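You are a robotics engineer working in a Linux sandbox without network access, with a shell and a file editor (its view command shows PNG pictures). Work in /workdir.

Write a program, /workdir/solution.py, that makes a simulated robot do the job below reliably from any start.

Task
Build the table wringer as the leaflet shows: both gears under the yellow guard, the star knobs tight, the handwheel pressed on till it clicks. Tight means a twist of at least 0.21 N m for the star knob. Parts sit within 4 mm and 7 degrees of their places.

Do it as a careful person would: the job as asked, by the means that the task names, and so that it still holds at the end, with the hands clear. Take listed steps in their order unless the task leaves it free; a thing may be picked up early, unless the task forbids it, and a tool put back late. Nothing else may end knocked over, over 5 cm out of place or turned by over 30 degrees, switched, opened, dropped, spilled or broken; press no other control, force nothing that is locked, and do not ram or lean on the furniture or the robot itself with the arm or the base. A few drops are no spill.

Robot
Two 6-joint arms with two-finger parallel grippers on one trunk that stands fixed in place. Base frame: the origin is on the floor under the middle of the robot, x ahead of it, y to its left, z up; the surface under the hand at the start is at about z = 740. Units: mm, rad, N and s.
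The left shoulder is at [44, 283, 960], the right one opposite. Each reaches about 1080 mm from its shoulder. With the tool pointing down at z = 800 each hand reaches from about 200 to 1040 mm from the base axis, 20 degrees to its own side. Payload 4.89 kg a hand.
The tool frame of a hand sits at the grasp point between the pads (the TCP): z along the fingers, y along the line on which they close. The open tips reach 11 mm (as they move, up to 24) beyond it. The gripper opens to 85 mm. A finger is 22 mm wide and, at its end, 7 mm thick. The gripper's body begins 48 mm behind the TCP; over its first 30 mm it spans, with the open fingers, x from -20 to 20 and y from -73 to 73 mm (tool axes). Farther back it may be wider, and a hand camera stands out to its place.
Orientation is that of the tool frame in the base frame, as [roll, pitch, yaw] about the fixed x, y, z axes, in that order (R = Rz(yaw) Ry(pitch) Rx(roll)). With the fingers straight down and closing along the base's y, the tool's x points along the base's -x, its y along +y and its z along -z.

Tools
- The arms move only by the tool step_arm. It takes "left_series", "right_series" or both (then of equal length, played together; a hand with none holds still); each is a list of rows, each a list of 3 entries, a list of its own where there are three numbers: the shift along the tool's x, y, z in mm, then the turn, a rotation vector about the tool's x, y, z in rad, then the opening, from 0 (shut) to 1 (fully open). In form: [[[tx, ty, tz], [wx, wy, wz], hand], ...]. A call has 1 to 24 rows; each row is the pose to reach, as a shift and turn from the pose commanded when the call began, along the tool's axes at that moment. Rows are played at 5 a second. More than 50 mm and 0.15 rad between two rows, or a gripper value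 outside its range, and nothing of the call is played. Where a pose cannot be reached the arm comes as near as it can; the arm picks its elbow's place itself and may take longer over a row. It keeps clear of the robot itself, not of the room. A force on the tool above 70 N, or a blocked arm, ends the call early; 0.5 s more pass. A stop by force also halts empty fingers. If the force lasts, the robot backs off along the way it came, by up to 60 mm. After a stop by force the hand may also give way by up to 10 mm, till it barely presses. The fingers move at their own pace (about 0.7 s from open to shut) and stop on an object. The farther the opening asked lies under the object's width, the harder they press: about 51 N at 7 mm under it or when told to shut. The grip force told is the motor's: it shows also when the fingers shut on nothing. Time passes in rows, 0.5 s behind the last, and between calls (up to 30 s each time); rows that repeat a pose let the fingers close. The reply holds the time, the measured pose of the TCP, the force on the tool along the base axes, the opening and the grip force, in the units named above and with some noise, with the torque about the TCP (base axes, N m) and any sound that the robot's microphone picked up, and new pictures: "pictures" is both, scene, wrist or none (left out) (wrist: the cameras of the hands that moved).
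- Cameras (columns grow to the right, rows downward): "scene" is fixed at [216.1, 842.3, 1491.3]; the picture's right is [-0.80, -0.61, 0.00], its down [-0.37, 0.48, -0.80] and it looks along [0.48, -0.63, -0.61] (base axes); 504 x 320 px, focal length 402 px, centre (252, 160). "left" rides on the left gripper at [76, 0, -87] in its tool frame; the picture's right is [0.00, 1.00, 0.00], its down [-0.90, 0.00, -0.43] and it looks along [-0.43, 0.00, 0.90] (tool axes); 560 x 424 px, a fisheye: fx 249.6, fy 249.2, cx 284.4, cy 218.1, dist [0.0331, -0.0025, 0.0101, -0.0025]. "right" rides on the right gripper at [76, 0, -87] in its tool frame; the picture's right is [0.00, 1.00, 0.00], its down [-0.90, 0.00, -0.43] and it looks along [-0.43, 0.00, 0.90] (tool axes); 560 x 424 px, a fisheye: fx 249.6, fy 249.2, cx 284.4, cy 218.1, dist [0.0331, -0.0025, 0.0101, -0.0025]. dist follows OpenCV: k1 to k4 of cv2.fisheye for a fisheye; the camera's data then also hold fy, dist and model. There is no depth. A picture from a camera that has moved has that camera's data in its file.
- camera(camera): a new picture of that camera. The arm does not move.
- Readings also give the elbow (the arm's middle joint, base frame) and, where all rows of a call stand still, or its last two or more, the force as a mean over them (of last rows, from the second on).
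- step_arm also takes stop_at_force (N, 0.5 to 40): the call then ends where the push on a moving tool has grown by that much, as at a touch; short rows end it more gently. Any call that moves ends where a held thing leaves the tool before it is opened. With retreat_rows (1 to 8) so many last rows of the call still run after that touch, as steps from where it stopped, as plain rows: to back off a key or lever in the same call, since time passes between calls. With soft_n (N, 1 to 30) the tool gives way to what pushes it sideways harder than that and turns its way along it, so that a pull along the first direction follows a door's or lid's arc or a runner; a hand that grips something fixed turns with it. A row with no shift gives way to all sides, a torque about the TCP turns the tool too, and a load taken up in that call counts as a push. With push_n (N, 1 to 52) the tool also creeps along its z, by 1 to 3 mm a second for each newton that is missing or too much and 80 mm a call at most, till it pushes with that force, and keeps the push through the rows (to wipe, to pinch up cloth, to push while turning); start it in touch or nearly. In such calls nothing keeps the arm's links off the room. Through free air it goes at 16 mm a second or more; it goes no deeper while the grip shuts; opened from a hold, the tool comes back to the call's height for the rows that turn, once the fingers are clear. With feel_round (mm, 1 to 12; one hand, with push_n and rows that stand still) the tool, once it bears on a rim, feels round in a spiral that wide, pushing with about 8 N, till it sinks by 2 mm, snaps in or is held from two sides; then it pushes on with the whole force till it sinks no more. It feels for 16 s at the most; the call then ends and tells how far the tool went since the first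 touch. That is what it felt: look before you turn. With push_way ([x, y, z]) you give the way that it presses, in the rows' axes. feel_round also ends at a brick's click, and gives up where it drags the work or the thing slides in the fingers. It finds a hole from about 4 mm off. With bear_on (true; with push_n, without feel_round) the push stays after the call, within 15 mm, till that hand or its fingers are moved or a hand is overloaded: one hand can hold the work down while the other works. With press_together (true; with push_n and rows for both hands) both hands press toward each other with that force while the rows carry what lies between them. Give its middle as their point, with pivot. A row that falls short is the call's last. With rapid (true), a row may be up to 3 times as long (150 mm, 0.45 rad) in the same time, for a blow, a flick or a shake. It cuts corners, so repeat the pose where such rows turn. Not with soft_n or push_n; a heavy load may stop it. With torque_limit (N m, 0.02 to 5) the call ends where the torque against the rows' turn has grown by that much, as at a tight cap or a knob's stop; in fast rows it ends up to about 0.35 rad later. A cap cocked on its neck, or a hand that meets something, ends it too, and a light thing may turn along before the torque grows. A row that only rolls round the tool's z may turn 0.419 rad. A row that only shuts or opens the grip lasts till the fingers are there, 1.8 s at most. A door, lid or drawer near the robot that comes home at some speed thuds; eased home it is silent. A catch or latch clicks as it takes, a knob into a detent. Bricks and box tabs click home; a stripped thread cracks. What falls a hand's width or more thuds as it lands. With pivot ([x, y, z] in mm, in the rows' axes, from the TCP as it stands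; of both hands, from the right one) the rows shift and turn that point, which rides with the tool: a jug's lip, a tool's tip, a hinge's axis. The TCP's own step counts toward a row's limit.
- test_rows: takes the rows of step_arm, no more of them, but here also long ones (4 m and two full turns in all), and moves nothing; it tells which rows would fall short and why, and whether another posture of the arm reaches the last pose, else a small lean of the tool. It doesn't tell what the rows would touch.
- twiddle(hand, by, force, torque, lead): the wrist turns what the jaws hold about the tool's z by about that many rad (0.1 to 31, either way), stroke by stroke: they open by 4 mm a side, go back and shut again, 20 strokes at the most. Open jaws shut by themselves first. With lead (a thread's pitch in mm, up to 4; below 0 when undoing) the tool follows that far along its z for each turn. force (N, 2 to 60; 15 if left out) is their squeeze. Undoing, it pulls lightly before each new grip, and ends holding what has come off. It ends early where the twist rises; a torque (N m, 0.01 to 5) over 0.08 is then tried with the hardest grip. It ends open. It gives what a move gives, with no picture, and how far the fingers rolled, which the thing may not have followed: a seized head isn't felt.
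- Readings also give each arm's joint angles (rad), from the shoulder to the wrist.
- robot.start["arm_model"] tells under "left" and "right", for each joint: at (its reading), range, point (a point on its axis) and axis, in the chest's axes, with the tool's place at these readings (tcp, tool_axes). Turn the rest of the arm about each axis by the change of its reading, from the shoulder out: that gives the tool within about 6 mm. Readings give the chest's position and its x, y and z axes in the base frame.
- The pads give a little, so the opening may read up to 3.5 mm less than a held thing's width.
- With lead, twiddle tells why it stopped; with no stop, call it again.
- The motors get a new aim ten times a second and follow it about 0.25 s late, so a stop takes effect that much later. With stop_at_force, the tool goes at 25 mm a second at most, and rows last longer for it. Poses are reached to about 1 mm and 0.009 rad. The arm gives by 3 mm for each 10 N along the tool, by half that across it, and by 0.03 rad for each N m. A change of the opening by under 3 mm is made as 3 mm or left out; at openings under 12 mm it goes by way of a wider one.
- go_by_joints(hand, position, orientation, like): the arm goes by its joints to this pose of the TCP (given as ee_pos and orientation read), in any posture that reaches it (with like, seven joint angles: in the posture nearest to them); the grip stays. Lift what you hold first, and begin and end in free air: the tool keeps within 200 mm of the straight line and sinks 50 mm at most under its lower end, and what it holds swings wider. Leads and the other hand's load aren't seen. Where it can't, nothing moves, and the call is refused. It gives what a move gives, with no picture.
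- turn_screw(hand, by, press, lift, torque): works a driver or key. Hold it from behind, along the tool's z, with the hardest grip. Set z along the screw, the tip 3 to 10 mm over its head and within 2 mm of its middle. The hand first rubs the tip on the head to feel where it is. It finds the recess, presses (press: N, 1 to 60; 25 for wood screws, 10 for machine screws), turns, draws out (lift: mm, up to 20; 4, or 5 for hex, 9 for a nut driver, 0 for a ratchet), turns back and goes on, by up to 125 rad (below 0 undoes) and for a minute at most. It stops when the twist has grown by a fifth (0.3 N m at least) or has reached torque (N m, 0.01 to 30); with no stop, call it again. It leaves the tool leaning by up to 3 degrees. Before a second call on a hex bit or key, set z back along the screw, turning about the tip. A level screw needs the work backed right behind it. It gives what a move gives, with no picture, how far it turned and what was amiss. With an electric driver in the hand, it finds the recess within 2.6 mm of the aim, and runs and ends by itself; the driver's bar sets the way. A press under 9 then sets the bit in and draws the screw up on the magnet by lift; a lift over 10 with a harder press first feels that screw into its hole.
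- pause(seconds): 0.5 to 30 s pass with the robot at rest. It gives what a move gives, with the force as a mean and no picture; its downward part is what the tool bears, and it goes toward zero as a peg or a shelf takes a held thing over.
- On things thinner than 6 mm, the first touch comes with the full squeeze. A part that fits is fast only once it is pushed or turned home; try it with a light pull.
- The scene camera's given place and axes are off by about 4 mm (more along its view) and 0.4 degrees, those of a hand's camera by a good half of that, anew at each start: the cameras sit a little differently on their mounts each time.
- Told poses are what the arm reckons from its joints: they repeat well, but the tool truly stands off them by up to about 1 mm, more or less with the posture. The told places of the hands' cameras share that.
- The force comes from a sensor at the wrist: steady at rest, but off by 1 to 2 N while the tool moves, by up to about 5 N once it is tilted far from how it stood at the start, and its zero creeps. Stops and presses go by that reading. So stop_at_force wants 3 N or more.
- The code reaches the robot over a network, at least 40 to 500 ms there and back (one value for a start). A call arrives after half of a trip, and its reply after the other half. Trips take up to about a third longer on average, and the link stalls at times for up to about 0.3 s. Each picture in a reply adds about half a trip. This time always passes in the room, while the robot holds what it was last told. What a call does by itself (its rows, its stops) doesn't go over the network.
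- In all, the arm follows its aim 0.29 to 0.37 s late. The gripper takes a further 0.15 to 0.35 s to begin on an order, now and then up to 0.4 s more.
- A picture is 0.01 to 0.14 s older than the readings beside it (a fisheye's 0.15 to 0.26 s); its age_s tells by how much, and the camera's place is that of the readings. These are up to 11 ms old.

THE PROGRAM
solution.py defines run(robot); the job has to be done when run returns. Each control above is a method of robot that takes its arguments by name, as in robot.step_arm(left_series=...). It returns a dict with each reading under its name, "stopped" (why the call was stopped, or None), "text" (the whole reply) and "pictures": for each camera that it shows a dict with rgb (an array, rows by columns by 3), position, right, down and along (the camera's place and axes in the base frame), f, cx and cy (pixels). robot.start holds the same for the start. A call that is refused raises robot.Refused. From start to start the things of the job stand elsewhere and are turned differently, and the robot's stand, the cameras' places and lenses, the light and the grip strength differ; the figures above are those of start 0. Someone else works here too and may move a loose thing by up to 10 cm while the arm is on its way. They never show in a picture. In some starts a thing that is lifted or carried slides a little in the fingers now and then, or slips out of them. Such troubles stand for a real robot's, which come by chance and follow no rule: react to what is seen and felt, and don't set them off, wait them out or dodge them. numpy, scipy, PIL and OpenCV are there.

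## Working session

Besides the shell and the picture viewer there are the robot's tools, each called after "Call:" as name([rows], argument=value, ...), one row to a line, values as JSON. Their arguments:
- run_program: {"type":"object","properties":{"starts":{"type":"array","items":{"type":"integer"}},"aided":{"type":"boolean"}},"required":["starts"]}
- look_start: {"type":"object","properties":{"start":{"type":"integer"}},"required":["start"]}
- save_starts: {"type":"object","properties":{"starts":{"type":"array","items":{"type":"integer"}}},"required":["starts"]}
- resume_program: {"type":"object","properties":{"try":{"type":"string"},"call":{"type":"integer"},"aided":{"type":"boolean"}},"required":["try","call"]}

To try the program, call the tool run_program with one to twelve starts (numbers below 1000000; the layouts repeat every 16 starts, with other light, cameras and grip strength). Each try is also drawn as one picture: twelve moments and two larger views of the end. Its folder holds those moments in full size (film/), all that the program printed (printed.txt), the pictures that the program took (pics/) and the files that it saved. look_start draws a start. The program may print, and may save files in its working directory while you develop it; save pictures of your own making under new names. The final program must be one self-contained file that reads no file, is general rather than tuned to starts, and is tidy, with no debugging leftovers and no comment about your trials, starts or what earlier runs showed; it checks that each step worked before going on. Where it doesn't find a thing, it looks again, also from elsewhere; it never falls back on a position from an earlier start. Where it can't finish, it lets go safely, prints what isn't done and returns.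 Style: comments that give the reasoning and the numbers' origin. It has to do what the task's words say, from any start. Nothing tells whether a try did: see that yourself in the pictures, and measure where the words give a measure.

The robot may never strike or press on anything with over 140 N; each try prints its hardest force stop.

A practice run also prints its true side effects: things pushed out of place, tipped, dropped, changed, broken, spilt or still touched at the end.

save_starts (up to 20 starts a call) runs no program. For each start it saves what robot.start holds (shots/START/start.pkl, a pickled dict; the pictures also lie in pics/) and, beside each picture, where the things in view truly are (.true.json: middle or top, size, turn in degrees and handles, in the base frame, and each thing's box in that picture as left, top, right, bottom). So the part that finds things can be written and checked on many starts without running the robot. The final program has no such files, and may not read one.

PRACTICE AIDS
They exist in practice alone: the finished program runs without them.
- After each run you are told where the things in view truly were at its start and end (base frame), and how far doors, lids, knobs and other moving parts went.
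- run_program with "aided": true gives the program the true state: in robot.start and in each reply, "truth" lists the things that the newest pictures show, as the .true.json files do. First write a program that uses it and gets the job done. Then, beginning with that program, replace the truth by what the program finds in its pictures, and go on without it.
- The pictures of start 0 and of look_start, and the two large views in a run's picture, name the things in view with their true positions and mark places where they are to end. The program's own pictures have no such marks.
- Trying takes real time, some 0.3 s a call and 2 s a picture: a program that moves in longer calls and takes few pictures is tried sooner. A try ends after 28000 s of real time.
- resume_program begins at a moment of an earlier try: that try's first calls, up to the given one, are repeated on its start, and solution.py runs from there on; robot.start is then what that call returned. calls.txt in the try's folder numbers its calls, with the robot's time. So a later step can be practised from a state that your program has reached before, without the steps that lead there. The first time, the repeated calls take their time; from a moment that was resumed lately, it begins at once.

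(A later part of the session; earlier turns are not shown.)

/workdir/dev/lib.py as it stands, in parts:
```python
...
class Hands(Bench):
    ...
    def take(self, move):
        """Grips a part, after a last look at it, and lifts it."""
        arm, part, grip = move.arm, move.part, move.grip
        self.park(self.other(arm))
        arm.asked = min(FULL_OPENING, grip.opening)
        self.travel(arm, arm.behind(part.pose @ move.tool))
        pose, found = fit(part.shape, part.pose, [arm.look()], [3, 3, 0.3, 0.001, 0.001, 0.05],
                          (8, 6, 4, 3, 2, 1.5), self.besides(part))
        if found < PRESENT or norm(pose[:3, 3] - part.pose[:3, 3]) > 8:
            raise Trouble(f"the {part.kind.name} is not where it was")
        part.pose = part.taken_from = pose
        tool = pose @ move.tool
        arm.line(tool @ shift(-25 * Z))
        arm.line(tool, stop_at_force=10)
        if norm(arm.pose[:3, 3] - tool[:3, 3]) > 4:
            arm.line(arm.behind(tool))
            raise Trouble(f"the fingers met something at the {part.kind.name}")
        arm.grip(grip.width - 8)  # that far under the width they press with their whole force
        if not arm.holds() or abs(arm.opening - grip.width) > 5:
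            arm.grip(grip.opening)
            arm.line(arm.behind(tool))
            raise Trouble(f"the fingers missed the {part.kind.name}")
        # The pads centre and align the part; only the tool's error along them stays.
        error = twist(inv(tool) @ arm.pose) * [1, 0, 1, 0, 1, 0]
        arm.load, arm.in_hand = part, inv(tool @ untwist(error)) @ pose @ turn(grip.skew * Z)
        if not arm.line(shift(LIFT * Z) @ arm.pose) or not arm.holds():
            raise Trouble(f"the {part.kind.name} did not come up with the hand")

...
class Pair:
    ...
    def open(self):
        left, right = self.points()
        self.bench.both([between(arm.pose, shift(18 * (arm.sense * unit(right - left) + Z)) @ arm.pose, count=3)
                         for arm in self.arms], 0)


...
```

View /workdir/runs/025_start13/film.png

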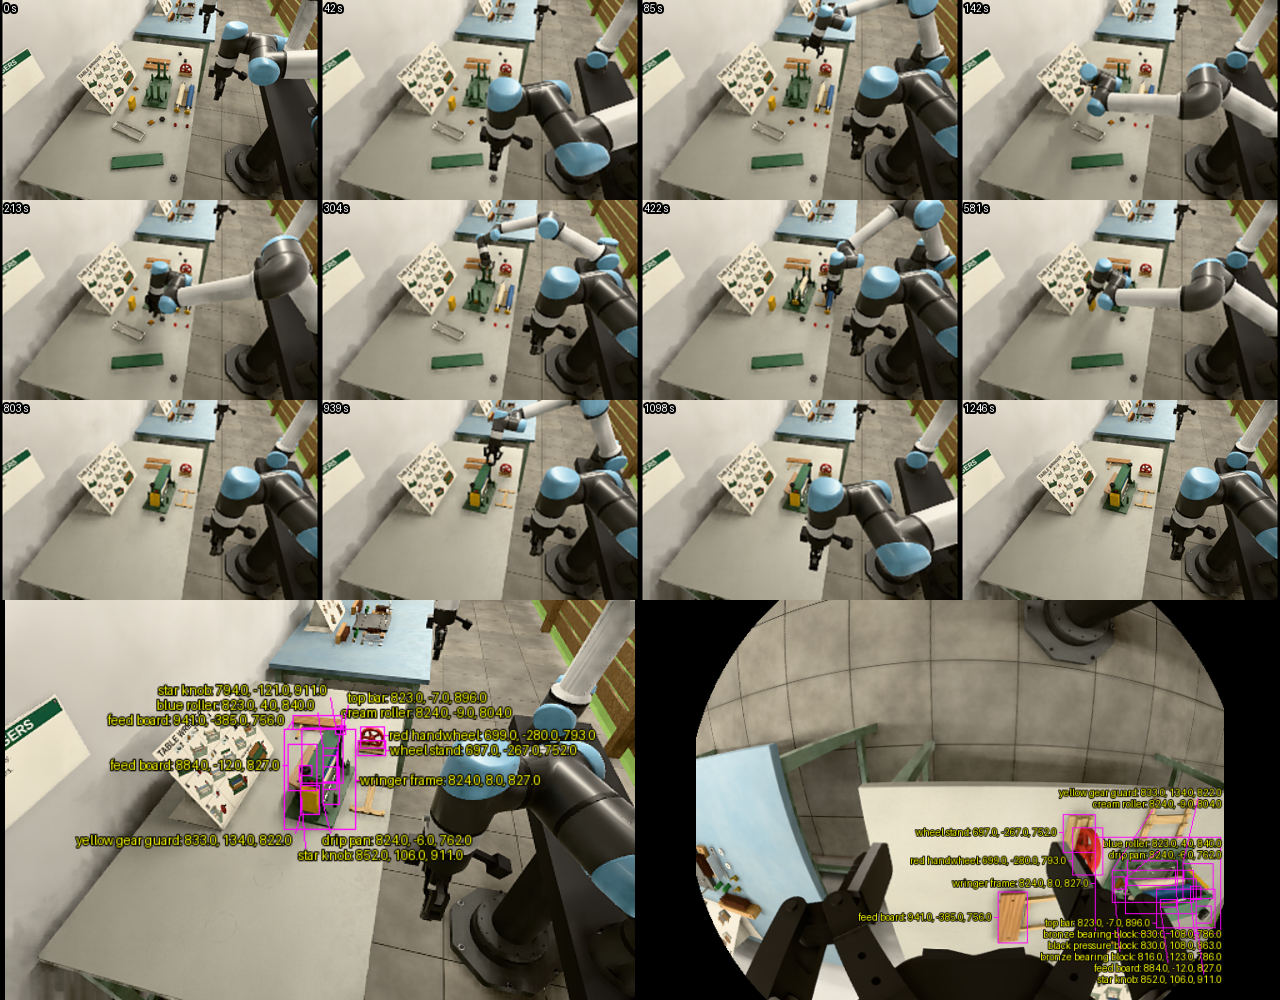

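```bash
cd /workdir; cat > dev/tr.py <<'E'
# tr.py run first last : the calls in a range, compactly
import sys,re
a,b=int(sys.argv[2]),int(sys.argv[3]); n=0; w=int(sys.argv[4]) if len(sys.argv)>4 else 250
for l in open(f'/workdir/runs/{sys.argv[1]}/trace.txt'):
    m=re.match(r'  (\d+) t=',l)
    if m: n=int(m[1])
    if a<=n<=b:
        l=l.strip().replace(', ',' ').replace('press_together=True push_n=','PT').replace('stop_at_force=','sf').replace('STOP=stopped in ','STOP ').replace('the force on the tool changed by as much as was asked','force').replace(' the commanded pose','')
        l=re.sub(r'; now lies.*?( EXTRA|$)',r'\1',l); l=re.sub(r' g=\S+','',l) if len(sys.argv)<6 else l
        print(l[:w])
E
python dev/tr.py 025_start13 75 85;  python dev/tr.py 025_start13 426 448; python dev/tr.py 025_start13 296 354 | awk '{print $1,$3,$4,$NF,$(NF-3)}' | tr '\n' ';'
```

```text
75 t=190.0 travel<bring_frame l15 p=[770.1 42.5 860.2] f=[0.5 0.4 0.0] o=35.6
76 t=191.9 travel<bring_frame r5 p=[777.1 -128.8 858.3] f=[-1.0 -0.2 0.2] o=35.6
FIT sight_frame frame [77 78] 0.63 d=[0.2 0.2 -0.7 -0.0 -0.0 0.1]
79 t=195.8 bring_frame<attempt l4 r4 sf12 p=[781.7 37.8 809.9] f=[0.0 0.1 0.4] o=35.6 p=[790.7 -123.4 809.1] f=[-0.8 0.0 0.1] o=35.6
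80 t=197.4 bring_frame<attempt l1 r1 p=[781.6 37.8 809.7] f=[0.1 0.5 0.4] o=14.0 p=[790.6 -123.7 808.9] f=[0.1 -1.5 0.5] o=14.0
81 t=199.5 bring_frame<attempt l5 r5 p=[755.9 79.8 806.5] f=[8.3 -6.3 -1.2] o=13.5 p=[752.7 -84.1 806.8] f=[-5.6 -10.6 0.2] o=14.0
82 t=201.6 bring_frame<attempt l1 r1 p=[755.9 79.6 806.5] f=[0.2 -0.2 -0.3] o=35.1 p=[752.7 -84.3 806.9] f=[-0.2 -0.9 0.0] o=35.6
83 t=203.0 bring_frame<attempt l3 r3 p=[741.9 86.2 858.2] f=[0.2 0.2 -0.4] o=35.1 p=[741.6 -85.3 858.3] f=[-0.8 -0.2 -0.2] o=35.6
FIT sight_frame frame [84 85] 0.61 d=[6.9 2.8 -0.3 0.0 -0.0 -3.7]
JOB 2 bronze block call 85 t 203.0 cpu 48
MOVE bronze block left cost 4.0 from [828.6 244.6 739.9 0.0 -0.0 139.0] to [830.1 107.9 841.7 -0.0 0.0 86.3] leans 10 10 skew 0
426 t=979.6 travel<fit_board r15 p=[670.2 -145.5 793.9] f=[0.3 1.5 0.3] o=0.0
427 t=982.9 travel<fit_board l12 p=[671.3 134.3 792.2] f=[0.7 1.1 1.1] o=0.0
FIT fit_board feed board [428 429] 0.89 d=[-0.4 -0.1 0.5 -0.0 -0.0 0.2]
430 t=985.2 close<fit_board l3 r3 p=[671.5 118.8 775.6] f=[0.7 1.2 1.1] o=0.0 p=[671.9 -129.3 773.7] f=[0.6 0.0 0.5] o=0.0
431 t=986.5 close<fit_board l2 r2 PT12 p=[671.8 112.9 774.9] f=[0.8 1.2 1.2] o=0.0 p=[671.4 -122.5 774.0] f=[-0.2 -0.5 0.0] o=0.0
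432 t=987.7 close<fit_board l2 r2 PT12 p=[672.2 110.6 775.3] f=[0.5 12.5 0.8] o=0.0 p=[672.0 -121.7 774.3] f=[-0.6 -11.0 -0.2] o=0.0
433 t=990.4 move<carry l9 r9 PT12 p=[671.1 110.5 966.3] f=[0.7 12.3 0.3] o=0.0 p=[671.6 -121.7 965.6] f=[0.2 -11.5 -0.2] o=0.0
FIT sight feed board [434] 0.83 d=[1.3 0.8 0.2 0.5 0.1 0.5]
FIT sight feed board [435] 0.97 d=[1.5 0.4 0.3 1.0 0.8 0.8]
436 t=994.1 move<carry l10 r10 PT12 p=[904.4 105.6 965.1] f=[1.3 12.4 0.3] o=0.0 p=[886.3 -125.8 967.4] f=[-1.0 -11.1 -1.2] o=0.0
FIT sight feed board [437] 0.81 d=[1.2 -0.2 -0.9 0.2 0.1 -0.0]
FIT sight feed board [438] 0.90 d=[0.1 -0.4 -0.4 0.2 0.1 0.3]
439 t=996.9 move<carry l5 r5 PT12 p=[904.5 106.2 866.6] f=[1.4 12.8 1.0] o=0.0 p=[887.0 -125.6 868.1] f=[-0.7 -11.5 -0.1] o=0.0
FIT sight feed board [440] 0.66 d=[0.1 -0.2 0.1 -0.8 0.0 -0.0]
FIT sight feed board [441] 1.00 d=[-0.0 0.2 0.3 -0.4 0.2 -0.1]
FIT sight_frame frame [440] 0.71 d=[0.0 0.7 -0.7 0.1 -0.0 0.0]
FIT sight_frame frame [441] 0.60 d=[0.2 0.4 -0.3 0.0 0.0 -0.4]
442 t=999.3 move<thread l2 r2 PT12 p=[902.3 106.0 849.9] f=[1.8 12.7 0.8] o=0.0 p=[885.1 -125.3 851.4] f=[-0.5 -11.6 0.4] o=0.0
TROUBLE the feed board fell from between the hands
443 t=1000.7 open<fit_board l3 r3 p=[902.7 119.3 867.6] f=[0.6 0.6 0.9] o=0.0 p=[882.8 -138.1 868.6] f=[-0.3 0.5 0.1] o=0.0
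444 t=1004.7 travel<park l15 p=[519.7 499.3 1042.4] f=[0.5 -0.8 0.5] o=0.0
445 t=1008.4 travel<park r14 p=[519.7 -498.8 1042.0] f=[-0.9 0.1 -0.2] o=0.0
446 t=1011.1 travel<views_from l8 p=[830.8 479.1 1028.4] f=[-0.1 -0.4 0.9] o=85.3
448 t=1014.4 travel<views_from l9 p=[788.7 169.9 1031.2] f=[0.1 0.0 0.9] o=85.3
297 slide_in<enter l1 o=31.6 f=[-0.1;298 slide_in<enter l1 o=31.6 f=[-0.1;299 slide_in<enter l3 force 3;SLIDE knob True 0.4] -0.0;300 push<fit_knob l5 o=31.6 f=[-0.6;301 stroke<tighten l8 0.04] o=31.6;302 stroke<tighten l7 0.02] o=42.1;303 stroke<tighten l8 0.03] o=31.6;304 stroke<tighten l7 0.0] o=42.1;305 stroke<tighten l8 0.03] o=31.6;306 stroke<tighten l7 0.01] o=42.1;307 stroke<tighten l8 0.05] o=31.6;308 stroke<tighten l7 0.02] o=42.1;309 stroke<tighten l8 0.02] o=31.6;310 stroke<tighten l7 0.01] o=42.1;311 stroke<tighten l8 0.06] o=31.6;312 stroke<tighten l7 0.01] o=42.1;313 stroke<tighten l8 0.03] o=31.6;314 stroke<tighten l7 0.01] o=42.1;315 stroke<tighten l8 0.05] o=31.6;316 stroke<tighten l7 0.0] o=42.1;317 stroke<tighten l8 0.05] o=31.6;318 stroke<tighten l7 0.01] o=42.1;319 stroke<tighten l8 0.04] o=31.6;320 stroke<tighten l7 0.01] o=42.1;321 stroke<tighten l8 0.04] o=31.6;322 stroke<tighten l7 0.01] o=41.6;323 stroke<tighten l8 0.06] o=31.6;324 stroke<tighten l7 0.03] o=41.6;325 stroke<tighten l8 0.06] o=31.6;326 stroke<tighten l7 0.01] o=41.6;327 stroke<tighten l8 0.04] o=31.3;328 stroke<tighten l7 0.03] o=41.6;329 stroke<tighten l8 0.05] o=31.3;330 stroke<tighten l7 0.02] o=41.6;331 stroke<tighten l8 0.05] o=31.3;332 stroke<tighten l7 0.02] o=41.3;333 stroke<tighten l8 0.06] o=30.8;334 stroke<tighten l7 0.03] o=41.3;335 stroke<tighten l8 0.08] o=31.6;336 stroke<tighten l7 0.02] o=41.6;337 stroke<tighten l8 0.1] o=31.3;338 stroke<tighten l7 0.02] o=41.3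;339 stroke<tighten l8 0.07] o=31.3;340 stroke<tighten l7 0.03] o=41.6;341 stroke<tighten l8 -0.01] o=31.3;342 stroke<tighten l7 0.01] o=41.6;343 stroke<tighten l8 0.1] o=31.3;344 stroke<tighten l7 0.02] o=41.6;345 tighten<fit_knob l3 0.02] o=41.6;346 grip<tighten l1 0.03] o=31.3;347 tighten<fit_knob l3 0.24] o=31.3;348 tighten<fit_knob l3 0.03] o=31.3;349 tighten<fit_knob l3 0.21] o=30.8;350 tighten<fit_knob l3 0.15] o=30.8;351 tighten<fit_knob l3 0.43] o=30.8;352 grip<let_go l1 o=42.9 f=[0.1;353 let_go<fit_knob l4 o=42.9 f=[0.0;FIT star knob -0.0] 0.2;TRUTH knob [ 0 -0.67;JOB star knob 78 t;MOVE knob right 0 20;
```

```bash
cd /workdir; grep -h -o "^  [0-9]* t=\S* \S*\|EXTRA=.*" runs/025_start*/trace.txt | grep -B1 EXTRA | grep -v '^--' | paste - - | cut -c1-200 | head -30; for s in 13 2; do grep -E 'tighten|JOB 1[345]' runs/025_start$s/trace.txt | grep -v 'l7\|r7' | sed -E 's/.* m=\[.*, (.*)\].*/\1/; s/JOB.*/\n/' | tr '\n' ' '; echo; done; grep -h -E 'STATION|sight_frame.*, .*\] 0' runs/025_start[02]/trace.txt | grep -A3 STATION | grep -E 'STATION|\[[0-9]+, '; python dev/tr.py 025_start2 60 75
```

```text
  70 t=154.0 push<slide_in	EXTRA={'the left tool went since the first touch': [-0.8, -10.7, -0.5]}
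  78 t=167.6 push<slide_in	EXTRA={'the left tool went since the first touch': [1.4, -2.3, -59.1]}
  108 t=230.2 push<slide_in	EXTRA={'the left tool went since the first touch': [0.3, 2.0, -3.0]}
  124 t=263.5 push<slide_in	EXTRA={'the left tool went since the first touch': [0.0, -0.2, -67.2]}
  139 t=302.5 push<slide_in	EXTRA={'the left tool went since the first touch': [0.3, 0.1, 0.0]}
  184 t=376.5 push<slide_in	EXTRA={'the left tool went since the first touch': [2.7, -0.3, -8.4]}
  225 t=454.4 push<slide_in	EXTRA={'the left tool went since the first touch': [-0.9, 0.5, -0.3]}
  233 t=479.3 push<slide_in	EXTRA={'the left tool went since the first touch': [2.4, 1.4, 0.0]}
  241 t=504.0 push<slide_in	EXTRA={'the left tool went since the first touch': [-2.6, -2.6, 0.0]}
  174 t=390.4 push<slide_in	EXTRA={'the left tool went since the first touch': [-0.2, 0.4, -19.9]}
  176 t=400.2 push<slide_in	EXTRA={'the left tool went since the first touch': [-0.7, -1.3, -24.1]}
  178 t=406.5 push<slide_in	EXTRA={'the left tool went since the first touch': [-0.5, 1.2, -10.7]}
  194 t=442.6 push<slide_in	EXTRA={'the right tool went since the first touch': [-0.5, -1.0, -15.8]}
  72 t=175.4 push<slide_in	EXTRA={'the left tool went since the first touch': [0.4, -6.6, -76.2]}
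  87 t=205.1 push<slide_in	EXTRA={'the left tool went since the first touch': [0.5, -2.9, -80.4]}
  136 t=312.1 push<slide_in	EXTRA={'the left tool went since the first touch': [-0.2, -0.4, -21.6]}
  138 t=322.5 push<slide_in	EXTRA={'the left tool went since the first touch': [0.0, 1.2, -9.4]}
  140 t=330.1 push<slide_in	EXTRA={'the left tool went since the first touch': [-0.2, 0.2, -5.4]}
  142 t=336.0 push<slide_in	EXTRA={'the left tool went since the first touch': [-0.1, -1.2, -11.2]}
  160 t=375.8 push<slide_in	EXTRA={'the left tool went since the first touch': [-0.4, -0.3, -14.5]}
  162 t=394.3 push<slide_in	EXTRA={'the left tool went since the first touch': [0.9, 5.5, -8.0]}
  164 t=399.2 push<slide_in	EXTRA={'the left tool went since the first touch': [-0.2, -0.7, -5.7]}
  195 t=453.1 push<slide_in	EXTRA={'the right tool went since the first touch': [-1.7, -0.9, -34.0]}
  0.04 0.03 0.03 0.05 0.02 0.06 0.03 0.05 0.05 0.04 0.04 0.06 0.06 0.04 0.05 0.05 0.06 0.08 0.1 0.07 -0.01 0.1 0.02 0.03 0.24 0.03 0.21 0.15 0.43   0.18 0.13 0.17 0.11 0.16 0.13 0.14 0.16 0.15 0.18 0.12 0.16 0.08 0.11 0.09 0.16 0.09 0.09 0.37 -0.06 -0.34 0.37   
  0.03 0.02 0.05 0.03 0.04 0.06 0.04 0.07 0.04 0.02 -0.01 0.03 0.01 0.05 0.02 0.01 0.02 0.11 0.2 -0.01 0.02 0.09 0.3 0.35 0.14 0.26 0.43   -0.01 -0.02 0.02 0.04 0.03 -0.01 0.05 0.02 0.06 0.06 0.06 0.04 0.04 0.07 0.06 0.05 0.01 0.03 0.13 0.12 0.15 0.17 0.0 -0.14 0.35 0.07 0.19 0.27 0.39   
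 STATION [872.9, 24.3, 742.8, -0.1, 0.1, -99.7] -> [830.0, 25.0, 740.0, 0.0, 0.0, -90.0] clear []
 FIT sight_frame frame [49, 50] 0.58 d=[-0.1, 0.2, -1.7, -0.0, -0.0, -0.4]
 FIT sight_frame frame [56, 57] 0.44 d=[1.3, 5.6, 0.6, 0.0, -0.0, -1.0]
 STATION [861.1, -59.7, 737.9, 0.1, 0.1, 84.7] -> [850.0, 50.0, 740.0, 0.0, 0.0, 90.0] clear []
 FIT sight_frame frame [40, 41] 0.54 d=[-0.3, -0.9, -0.2, 0.0, 0.0, -0.1]
 FIT sight_frame frame [47, 48] 0.19 d=[-2.1, 1.1, 0.4, 0.0, -0.0, -1.8]
 STATION [847.0, 31.0, 739.0, 0.0, 0.0, 80.1] -> [847.0, 31.0, 739.0, 0.0, 0.0, 80.1] clear []
60 t=143.7 travel<park r11 p=[520.1 -500.9 1039.6] f=[-0.4 0.1 -0.1] o=85.1
61 t=148.5 travel<take l16 p=[1002.3 186.9 823.4] f=[-0.2 1.8 -0.1] o=35.2
FIT take bronze block [62] 0.87 d=[2.1 1.1 -0.1 -0.0 0.0 0.7]
63 t=149.9 take<take l2 p=[1018.6 174.4 789.0] f=[-0.5 2.5 0.0] o=35.2
64 t=152.4 take<take l2 sf10 p=[1029.9 168.0 767.6] f=[0.0 2.1 -0.2] o=35.2
65 t=154.3 grip<take l1 p=[1030.1 167.6 768.1] f=[0.3 2.2 0.2] o=24.3
66 t=155.4 take<take l2 p=[1029.5 168.7 807.7] f=[-0.3 2.8 -1.8] o=24.3
67 t=159.1 travel<bring_over l14 p=[818.8 -70.2 934.0] f=[5.0 27.1 0.5] o=24.8
FIT sight_load bronze block [68] 0.71 d=[-0.0 -0.3 -0.1 -0.1 -0.0 0.0]
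FIT sight_frame frame [68] 0.75 d=[-1.1 -1.0 -0.3 0.0 -0.0 -0.4]
69 t=160.4 slide_in<enter l1 p=[807.1 -90.2 935.5] f=[0.7 5.7 -1.3] o=24.3
70 t=161.3 slide_in<enter l1 p=[811.3 -81.5 930.1] f=[0.0 2.4 -1.0] o=24.3
71 t=163.0 slide_in<enter l6 sf10 p=[812.0 -80.9 918.6] f=[0.6 2.7 -0.2] o=24.3 STOP row 3 (left hand): force
72 t=175.4 push<slide_in l2 push_n=10 feel_round=4 p=[812.4 -87.6 842.6] f=[-0.6 2.7 0.1] o=24.3 STOP row 2 (left hand): it sank and bears again or is held from two sides; is now the measured one EXTRA={'the left tool went since the first touch': [0.
SLIDE bronze block True [-6.6 -2.9 -29.0 -0.7 -0.0 0.5]
73 t=176.7 grip<let_go l1 p=[812.4 -87.6 842.7] f=[0.2 2.8 -0.1] o=36.5
74 t=178.2 let_go<insert l4 p=[780.2 -81.8 897.8] f=[0.7 2.2 -0.8] o=36.0
FIT check_seat bronze block [75] 0.37 d=[-2.1 0.1 -0.0 -0.0 -0.1 -0.1]
TRUTH bronze bearing block [-6.78  0.04  1.32] tilt 0
JOB 3 bronze block call 75 t 178.2 cpu 41
MOVE bronze block left cost 4.2 from [773.9 237.3 739.9 -0.0 -0.0 33.4] to [868.5 143.0 840.7 0.0 0.0 79.7] leans 0 0 skew 0
```

```bash
cd /workdir/dev; python vw.py 025_start13 84,85,428,429,440,441 1 o
```

```text
[3, 5, 8, 10, 12, 15, 17, 19, 21, 23, 26, 28, 30, 32, 35, 37, 39, 41, 43, 45, 49, 51, 53, 55, 57, 59, 61, 64, 67, 69, 72, 74, 77, 78, 84, 85, 88, 96, 98, 101, 103, 106, 112, 118, 122, 128, 134, 140, 146, 149, 156, 162, 164, 170, 181, 184, 190, 197, 200, 207, 213, 215, 221, 227, 230, 236, 242, 246, 252, 258, 261, 267, 273, 275, 282, 288, 290, 296, 354, 358, 364, 412, 414, 421, 428, 429, 434, 435, 437, 438, 440, 441, 447, 449, 452, 454, 456, 458, 461, 463, 465, 467, 470, 472, 474, 476, 479, 481, 484, 486, 488, 490, 493, 495, 497, 499, 502, 504, 506, 508, 511, 513, 516, 518, 520, 522, 525, 527, 529, 531, 534, 536, 538, 540, 543, 545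, 548, 550, 552, 554, 557, 559, 561, 563, 566, 568, 570, 572]
```

View /workdir/view/a.png

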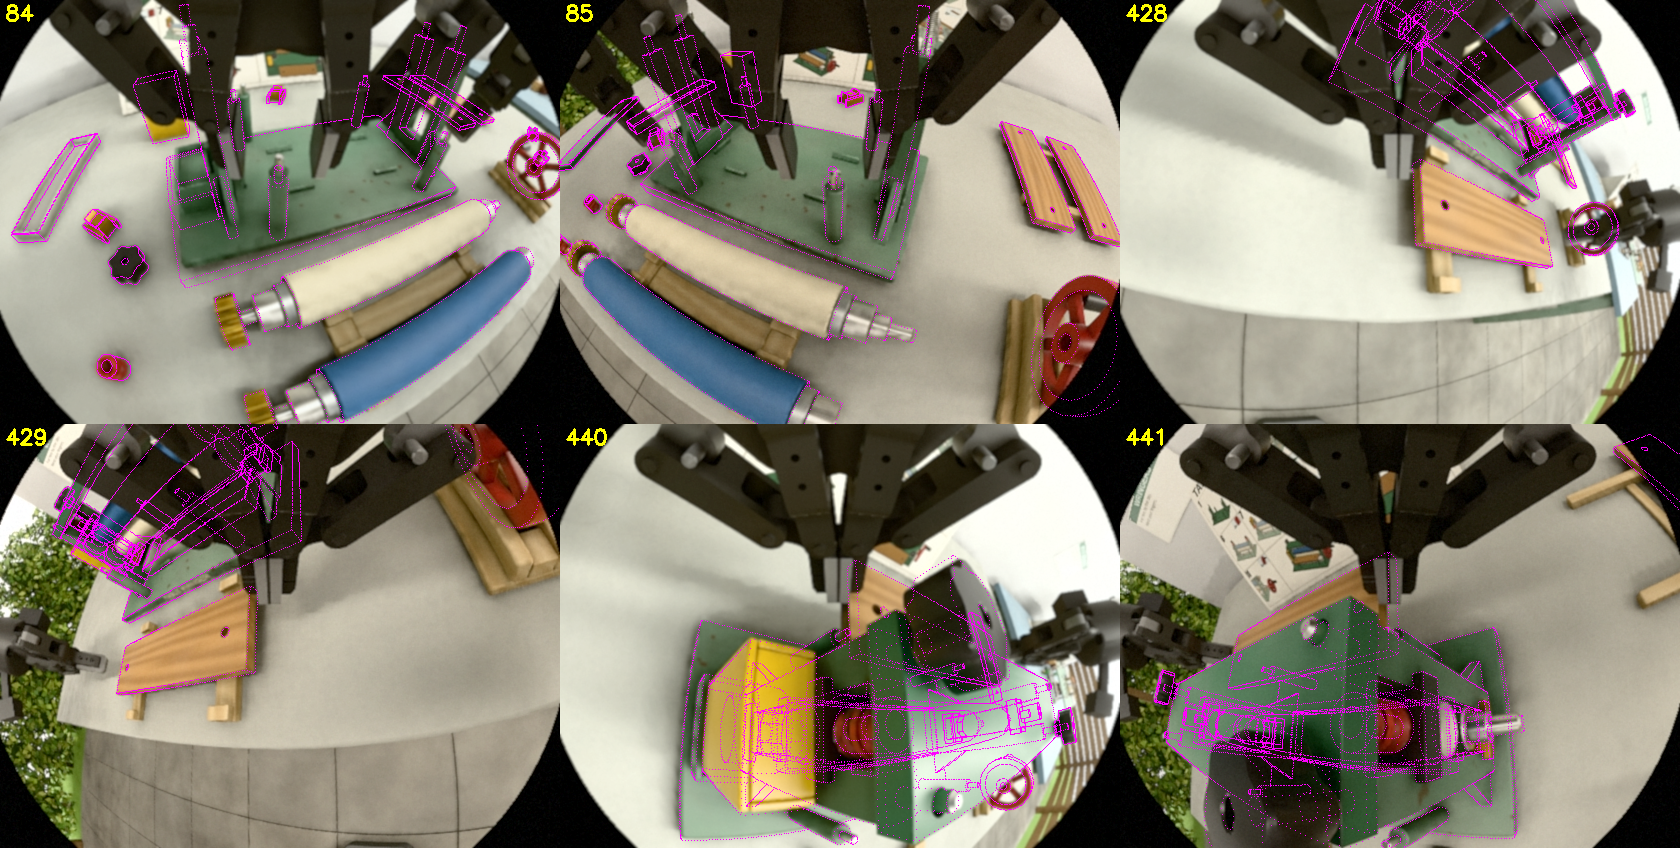

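```bash
cd /workdir/dev; wc -l src/*.py; cat src/10_base.py src/20_shapes.py src/30_hand.py
```

```text
   94 src/10_base.py
  206 src/20_shapes.py
   43 src/30_hand.py
  211 src/40_view.py
  154 src/50_arm.py
  120 src/60_parts.py
   70 src/65_search.py
  201 src/70_room.py
  172 src/75_bench.py
   86 src/80_handling.py
  497 src/85_build.py
 1854 total
"""Builds the table wringer in the order of its leaflet.

Every part has a small solid model.  The hand cameras find a part by its colour
and then fit the model's edges to the picture; the same models keep the arms
clear of things when grips and paths are chosen.  Lengths are mm, angles rad,
poses 4 x 4 matrices in the base frame.
"""
import collections
import functools
import itertools

import cv2
import numpy as np
from scipy.spatial.transform import Rotation

TABLE = 740.0  # height of the table top, from the robot's description
X, Y, Z = np.eye(3)
DEG = np.pi / 180


class Trouble(Exception):
    """A step did not work; it may be tried again."""


# ---------------------------------------------------------------- poses

def shift(*way):
    """A pure shift, given as one vector or as three numbers."""
    pose = np.eye(4)
    pose[:3, 3] = np.ravel(way)
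    return pose


def turn(vector):
    """A pure turn, given as a rotation vector."""
    pose = np.eye(4)
    pose[:3, :3] = cv2.Rodrigues(np.array(vector, float))[0]
    return pose


def inv(pose):
    return np.linalg.inv(pose)


def carry(pose, points):
    """Points given in the frame of a pose, in the frame round it."""
    return points @ pose[:3, :3].T + pose[:3, 3]


def carry_balls(poses, balls):
    """Balls (x, y, z, radius) that ride with a pose, or with each of several."""
    middles = balls[:, :3] @ np.swapaxes(poses[..., :3, :3], -1, -2) + poses[..., None, :3, 3]
    return np.concatenate([middles, np.broadcast_to(balls[:, 3:], (*middles.shape[:-1], 1))], -1)


def twist(pose):
    """A pose as six numbers: its shift and its rotation vector."""
    return np.r_[pose[:3, 3], Rotation.from_matrix(pose[:3, :3]).as_rotvec()]


def untwist(six):
    return shift(six[:3]) @ turn(six[3:])


def about(point, pose):
    """The motion `pose`, with its turn taken about a point."""
    return shift(point) @ pose @ shift(-np.asarray(point))


def on_table(x, y, yaw, height=0.0):
    return shift(x, y, TABLE + height) @ turn(yaw * Z)


def yaw_of(pose):
    return np.arctan2(pose[1, 0], pose[0, 0])


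def norm(vectors):
    return np.linalg.norm(vectors, axis=-1)


def unit(vector):
    return np.asarray(vector) / norm(vector)


def between(start, end, step=20.0, angle=0.1, count=None):
    """Poses along the straight way from one pose to another, the first left out."""
    way = twist(inv(start) @ end)
    count = count or int(max(1, np.ceil(norm(way[:3]) / step), np.ceil(norm(way[3:]) / angle)))
    return np.array([start @ untwist(way * (i + 1) / count) for i in range(count)])


DOWN = turn(np.pi * Y)  # the tool pointing down, its camera toward the robot


# ---------------------------------------------------------------- solid models

class Prism:
    """An outline drawn out along an axis.

    A solid one must be convex; it hides what lies behind it and is an obstacle.
    The others only add lines to look for: all edges ("lines") or those of one
    end ("low", "high"), as for the mouth of a hole.
    """

    def __init__(self, outline, low, high, axis="z", role="solid"):
        outline = np.array(outline, float)
        after = np.roll(outline, -1, 0)
        if np.sum(outline[:, 0] * after[:, 1] - outline[:, 1] * after[:, 0]) < 0:
            outline = outline[::-1]
        n = len(outline)
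        corners = np.vstack([np.c_[outline, np.full(n, end)] for end in (low, high)])
        sides = np.roll(outline, -1, 0) - outline
        normals = np.c_[sides[:, 1], -sides[:, 0], np.zeros(n)] / norm(sides)[:, None]
        self.offsets = np.r_[np.sum(normals * corners[:n], 1), -low, high]
        order = [0, 1, 2] if axis == "z" else [2, 0, 1]
        self.corners = corners[:, order]
        self.normals = np.vstack([normals, -Z, Z])[:, order]
        self.role = role
        self.edges = []  # two corners and the two faces that meet there
        for i in range(n):
            j = (i + 1) % n
            if role == "low":
                self.edges.append((i, j, n, n))
            elif role == "high":
                self.edges.append((n + i, n + j, n + 1, n + 1))
            else:
                self.edges += [(i, j, i, n), (n + i, n + j, i, n + 1), (j, n + j, i, j)]


def box(xs, ys, zs):
    return Prism([(xs[0], ys[0]), (xs[1], ys[0]), (xs[1], ys[1]), (xs[0], ys[1])], *zs)


def span(half, middle=0.0):
    return middle - half, middle + half


def rod(radius, ends, at=(0, 0), axis="z", role="solid"):
    n = 16 if radius < 7 else 32
    angles = np.arange(n) * 2 * np.pi / n
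    return Prism(np.c_[np.cos(angles), np.sin(angles)] * radius + at, *ends, axis, role)


class Shape:
    """A set of prisms, with points along the edges that a camera can see."""

    def __init__(self, prisms, step=2.0):
        self.solids = [p for p in prisms if p.role == "solid"]
        self.boxes = np.array([(p.corners.min(0), p.corners.max(0)) for p in self.solids])
        self.low, self.high = self.boxes[:, 0].min(0), self.boxes[:, 1].max(0)
        self.middle, self.size = (self.low + self.high) / 2, self.high - self.low
        rows = []
        for prism in prisms:
            for i, j, a, b in prism.edges:
                way = prism.corners[j] - prism.corners[i]
                count = max(1, round(norm(way) / step))
                rows += [(prism.corners[i] + way * (k + 0.5) / count, way / norm(way),
                          prism.normals[a], prism.normals[b],
                          [prism.role != "solid"] * 3) for k in range(count)]
        points, along, first, second, drawn = np.array(rows, float).transpose(1, 0, 2)
        crease = (np.sum(first * second, 1) < 0.85) | np.all(first == second, 1)
        # Where prisms join, an edge lies buried (solid all round it) or in a flat face (half).
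        across = np.cross(along, first)
        solid = sum(self.holds(points + 0.3 * (np.cos(a) * first + np.sin(a) * across)).astype(int)
                    for a in (np.arange(8) + 0.5) * np.pi / 4)
        real = (drawn[:, 0] > 0) | ((solid < 8) & ~(crease & (solid == 4)))
        self.points, self.along, self.first, self.second, self.crease = (
            a[real] for a in (points, along, first, second, crease))

    def holds(self, points):
        return np.any([np.all(points @ p.normals.T < p.offsets, 1) for p in self.solids], 0)

    def hides(self, points, eye):
        """Which of the sight lines from the eye to the points pass through a solid."""
        hidden = np.zeros(len(points), bool)
        for prism in self.solids:
            inner = prism.offsets - 0.15  # so that a solid does not hide its own surface
            a, b = points @ prism.normals.T - inner, prism.normals @ eye - inner
            cut = a / np.where(a == b, 1e-9, a - b)
            enters = np.where((a > 0) & (b <= 0), cut, 0).max(1)
            leaves = np.where((a <= 0) & (b > 0), cut, 1).min(1)
            hidden |= ~np.any((a > 0) & (b > 0), 1) & (enters < leaves)
        return hidden

    def outline(self, eye):
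        """Indices of the edge points seen from the eye: creases and the rims of round faces."""
        sight = eye - self.points
        a, b = np.sum(sight * self.first, 1) > 0, np.sum(sight * self.second, 1) > 0
        seen = np.flatnonzero(np.where(self.crease, a | b, a != b))
        return seen[~self.hides(self.points[seen], eye)]

    def balls(self):
        """Balls (x, y, z, radius) that together cover the shape's bounding box."""
        counts = np.ceil(self.size / 20).astype(int)
        cell = self.size / counts
        middles = self.low + (np.array(list(np.ndindex(*counts))) + 0.5) * cell
        return np.c_[middles, np.full(len(middles), norm(cell) / 2)]


# The sizes below were measured on the parts by fitting such models to close pictures.
# The frame's origin is on the table midway between the posts; +x is the handwheel's end.
BOTH = (-1, 1)
POST_X, STUD_Y, POST_TOP, STUD_TOP = 115.0, 21.4, 150.0, 175.0
LEG_X, LEG_Y, LEG_TOP = 80.0, 63.0, 74.0
BASE_TOP, SILL = 14.0, 36.0


def frame_shape():
    prisms = [box((-164.5, 134.5), span(79.3), (0, BASE_TOP)),
              box((-157.5, -154.1), span(31.3), (BASE_TOP, 45.4))]  # the pocket's end wall
    for s in BOTH:
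        x = s * POST_X
        prisms += [box(span(6.8, x), span(13.2), (BASE_TOP, SILL)),
                   box((-154.1, -122.3), span(1.7, s * 29.6), (BASE_TOP, 45.4))]
        for t in BOTH:
            threaded = s != t
            prisms += [box(span(6.8, x), span(7.8, t * 21), (BASE_TOP, POST_TOP - 0.5)),
                       rod(3, (POST_TOP - 0.5, STUD_TOP if threaded else 165.5), (x, t * STUD_Y)),
                       Prism([(t * 28.8, BASE_TOP), (t * 54.7, BASE_TOP), (t * 28.8, 59)],
                             *span(3.9, x), "x"),  # gusset
                       rod(6.4, (BASE_TOP, LEG_TOP), (s * LEG_X, t * LEG_Y)),
                       rod(2.45, (LEG_TOP, 85), (s * LEG_X, t * LEG_Y))]
    return Shape(prisms)


def bronze_shape():
    prisms = [box(span(8), span(12.3), (0, 12)), box(span(7), span(12.3), (12, 16))]
    for s in BOTH:
        prisms += [box(span(2, s * 10), span(17.7), (0, 12)),
                   Prism([(s * 12.3, 16), (s * 6, 16), (s * 12.3, 20)], *span(7), "x")]
    return Shape(prisms, 1.0)


def black_shape():
    prisms = [box(span(8), span(12.4), (6, 19)), rod(3.9, (19, 28.5))]
    for s in BOTH:
        prisms += [box(span(2, s * 10), span(17.7), (8, 19)),
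                   Prism([(s * 12.4, 6), (s * 6, 6), (s * 12.4, 0)], *span(7), "x")]
    return Shape(prisms, 1.0)


def spring_shape():
    return Shape([rod(8.5, (0, 19.5)), rod(4.5, (0, 19.5), role="high")], 1.0)


def knob_shape():
    """Six lobes over a boss."""
    angles = np.arange(48) * np.pi / 24
    radii = 15.3 + 1.6 * np.cos(6 * angles)
    core = rod(13.5, (6.5, 18.6))
    core.edges = []
    return Shape([Prism(np.c_[np.cos(angles), np.sin(angles)] * radii[:, None], 6.5, 18.7, role="lines"),
                  core, rod(7.5, (0, 6.5)), rod(3.2, (0, 18.7), role="high")], 1.0)


def roller_shape(shaft):
    """Along x, about its axis: body, collars, journals, neck, gear, and the wheel's shaft."""
    steps = [(18, span(100)), (14.3, span(107.3)), (12.4, span(122)), (4.5, (-133.5, -122)),
             (17.4, (-145, -133.5))] + [(7.5, (122, 133)), (4.3, (133, 150))] * shaft
    return Shape([rod(radius, ends, axis="x") for radius, ends in steps])


def guard_shape():
    """Open below and toward +x."""
    return Shape([box((-12, -10), span(26), (0, 87)), box(span(12), span(26), (87, 89))]
                 + [box((-10, 12), span(1, s * 25), (0, 87)) for s in BOTH])


def pan_shape():
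    return Shape([box(span(95), span(28), (0, 1.5))]
                 + [box(span(95), span(0.75, s * 27.25), (1.5, 16)) for s in BOTH]
                 + [box(span(0.75, s * 94.25), span(26.5), (1.5, 16)) for s in BOTH])


def plate_shape(length, width, height, holes):
    return Shape([box(span(length / 2), span(width / 2), (0, height))]
                 + [rod(3.5, (0, height), at, role=end) for at in holes for end in ("low", "high")])


def wheel_shape():
    """About its axis x; the hub stands out toward -x, the handle toward +x."""
    disc = rod(44, span(6.6), axis="x")
    disc.edges = []
    return Shape([rod(44.4, span(6.7), axis="x", role="lines"), disc,
                  rod(35, span(6.7), axis="x", role="low"),
                  rod(35, span(6.7), axis="x", role="high"),
                  rod(12.5, (-14.9, 6.4), axis="x"),
                  rod(5.8, (-14.9, 6.4), axis="x", role="low"),
                  rod(6.5, (6.6, 41), (36, -2), axis="x")])


# The stands: two ribbed rails under the rollers, two battens under the boards, a grooved block.
ROLLER_REST = Shape([box(span(9.5, s * 69), span(55.7), (0, 13.5)) for s in BOTH]
                    + [box(span(59.5), span(11.5), (0, 4))])
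BOARD_REST = Shape([box(span(7, s * 62), span(80), (0, 12)) for s in BOTH]
                   + [box(span(55), span(6), (0, 8))])
WHEEL_REST = Shape([box(span(28), span(50), (0, 24))])


# ---------------------------------------------------------------- the hand's own shape

FULL_OPENING = 85.0
CAMERA_AT = np.array([76.0, 0.0, -87.0])  # in the tool frame, from the robot's description


def tip_reach(opening):
    """How far the tips stand beyond the TCP: the pads swing on 57 mm links (11 to 24 mm)."""
    return np.sqrt(57.15 ** 2 - (opening / 2 - 5.1) ** 2) - 32.4


def finger_links(opening):
    """The links of the +y finger: both ends (y, z), half thickness and half width along x.

    Measured in pictures that one hand took of the other.
    """
    y, z = opening / 2, tip_reach(opening)
    openings = [0, 24, 60, 85]
    outer = (np.interp(opening, openings, [55, 60, 63, 65]),
             np.interp(opening, openings, [-63, -71, -80, -87]))
    return [((y + 6.3, z - 6.3), (y + 6.3, z - 38), 6.3, 11),
            ((y + 7.5, z - 45), (13, -78), 7, 19.5),
            ((y + 7.5, z - 45), (y + 25, z - 50), 7, 14),
            ((y + 25, z - 50), outer, 7.5, 14),
            (outer, (33, -85), 8, 8)]


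@functools.lru_cache(None)
def hand_balls(opening):
    """Balls (x, y, z, radius) in the tool frame that cover fingers, body and camera."""
    balls = []
    for a, b, radius, width in finger_links(opening):
        count = int(norm(np.subtract(a, b)) / 13) + 2
        for (y, z), s, t in itertools.product(np.linspace(a, b, count), BOTH, BOTH):
            balls.append((s * (width - radius), t * y, z, radius))
    for s, t in itertools.product(BOTH, BOTH):
        balls += [(s * 9, t * 11, -59, 11), (s * 7, t * 28, -84, 14),  # palm
                  (s * 16, t * 16, -116, 17), (-45, s * 6, -101 + t * 9, 13)]  # body, clamp
    balls += [(80, s * 6, -101, 20) for s in BOTH] + [(52, 0, -118, 13)]  # camera on its arm
    balls += [(0, 0, z, 41) for z in range(-140, -280, -27)]
    return np.unique(np.array(balls, float), axis=0)
```

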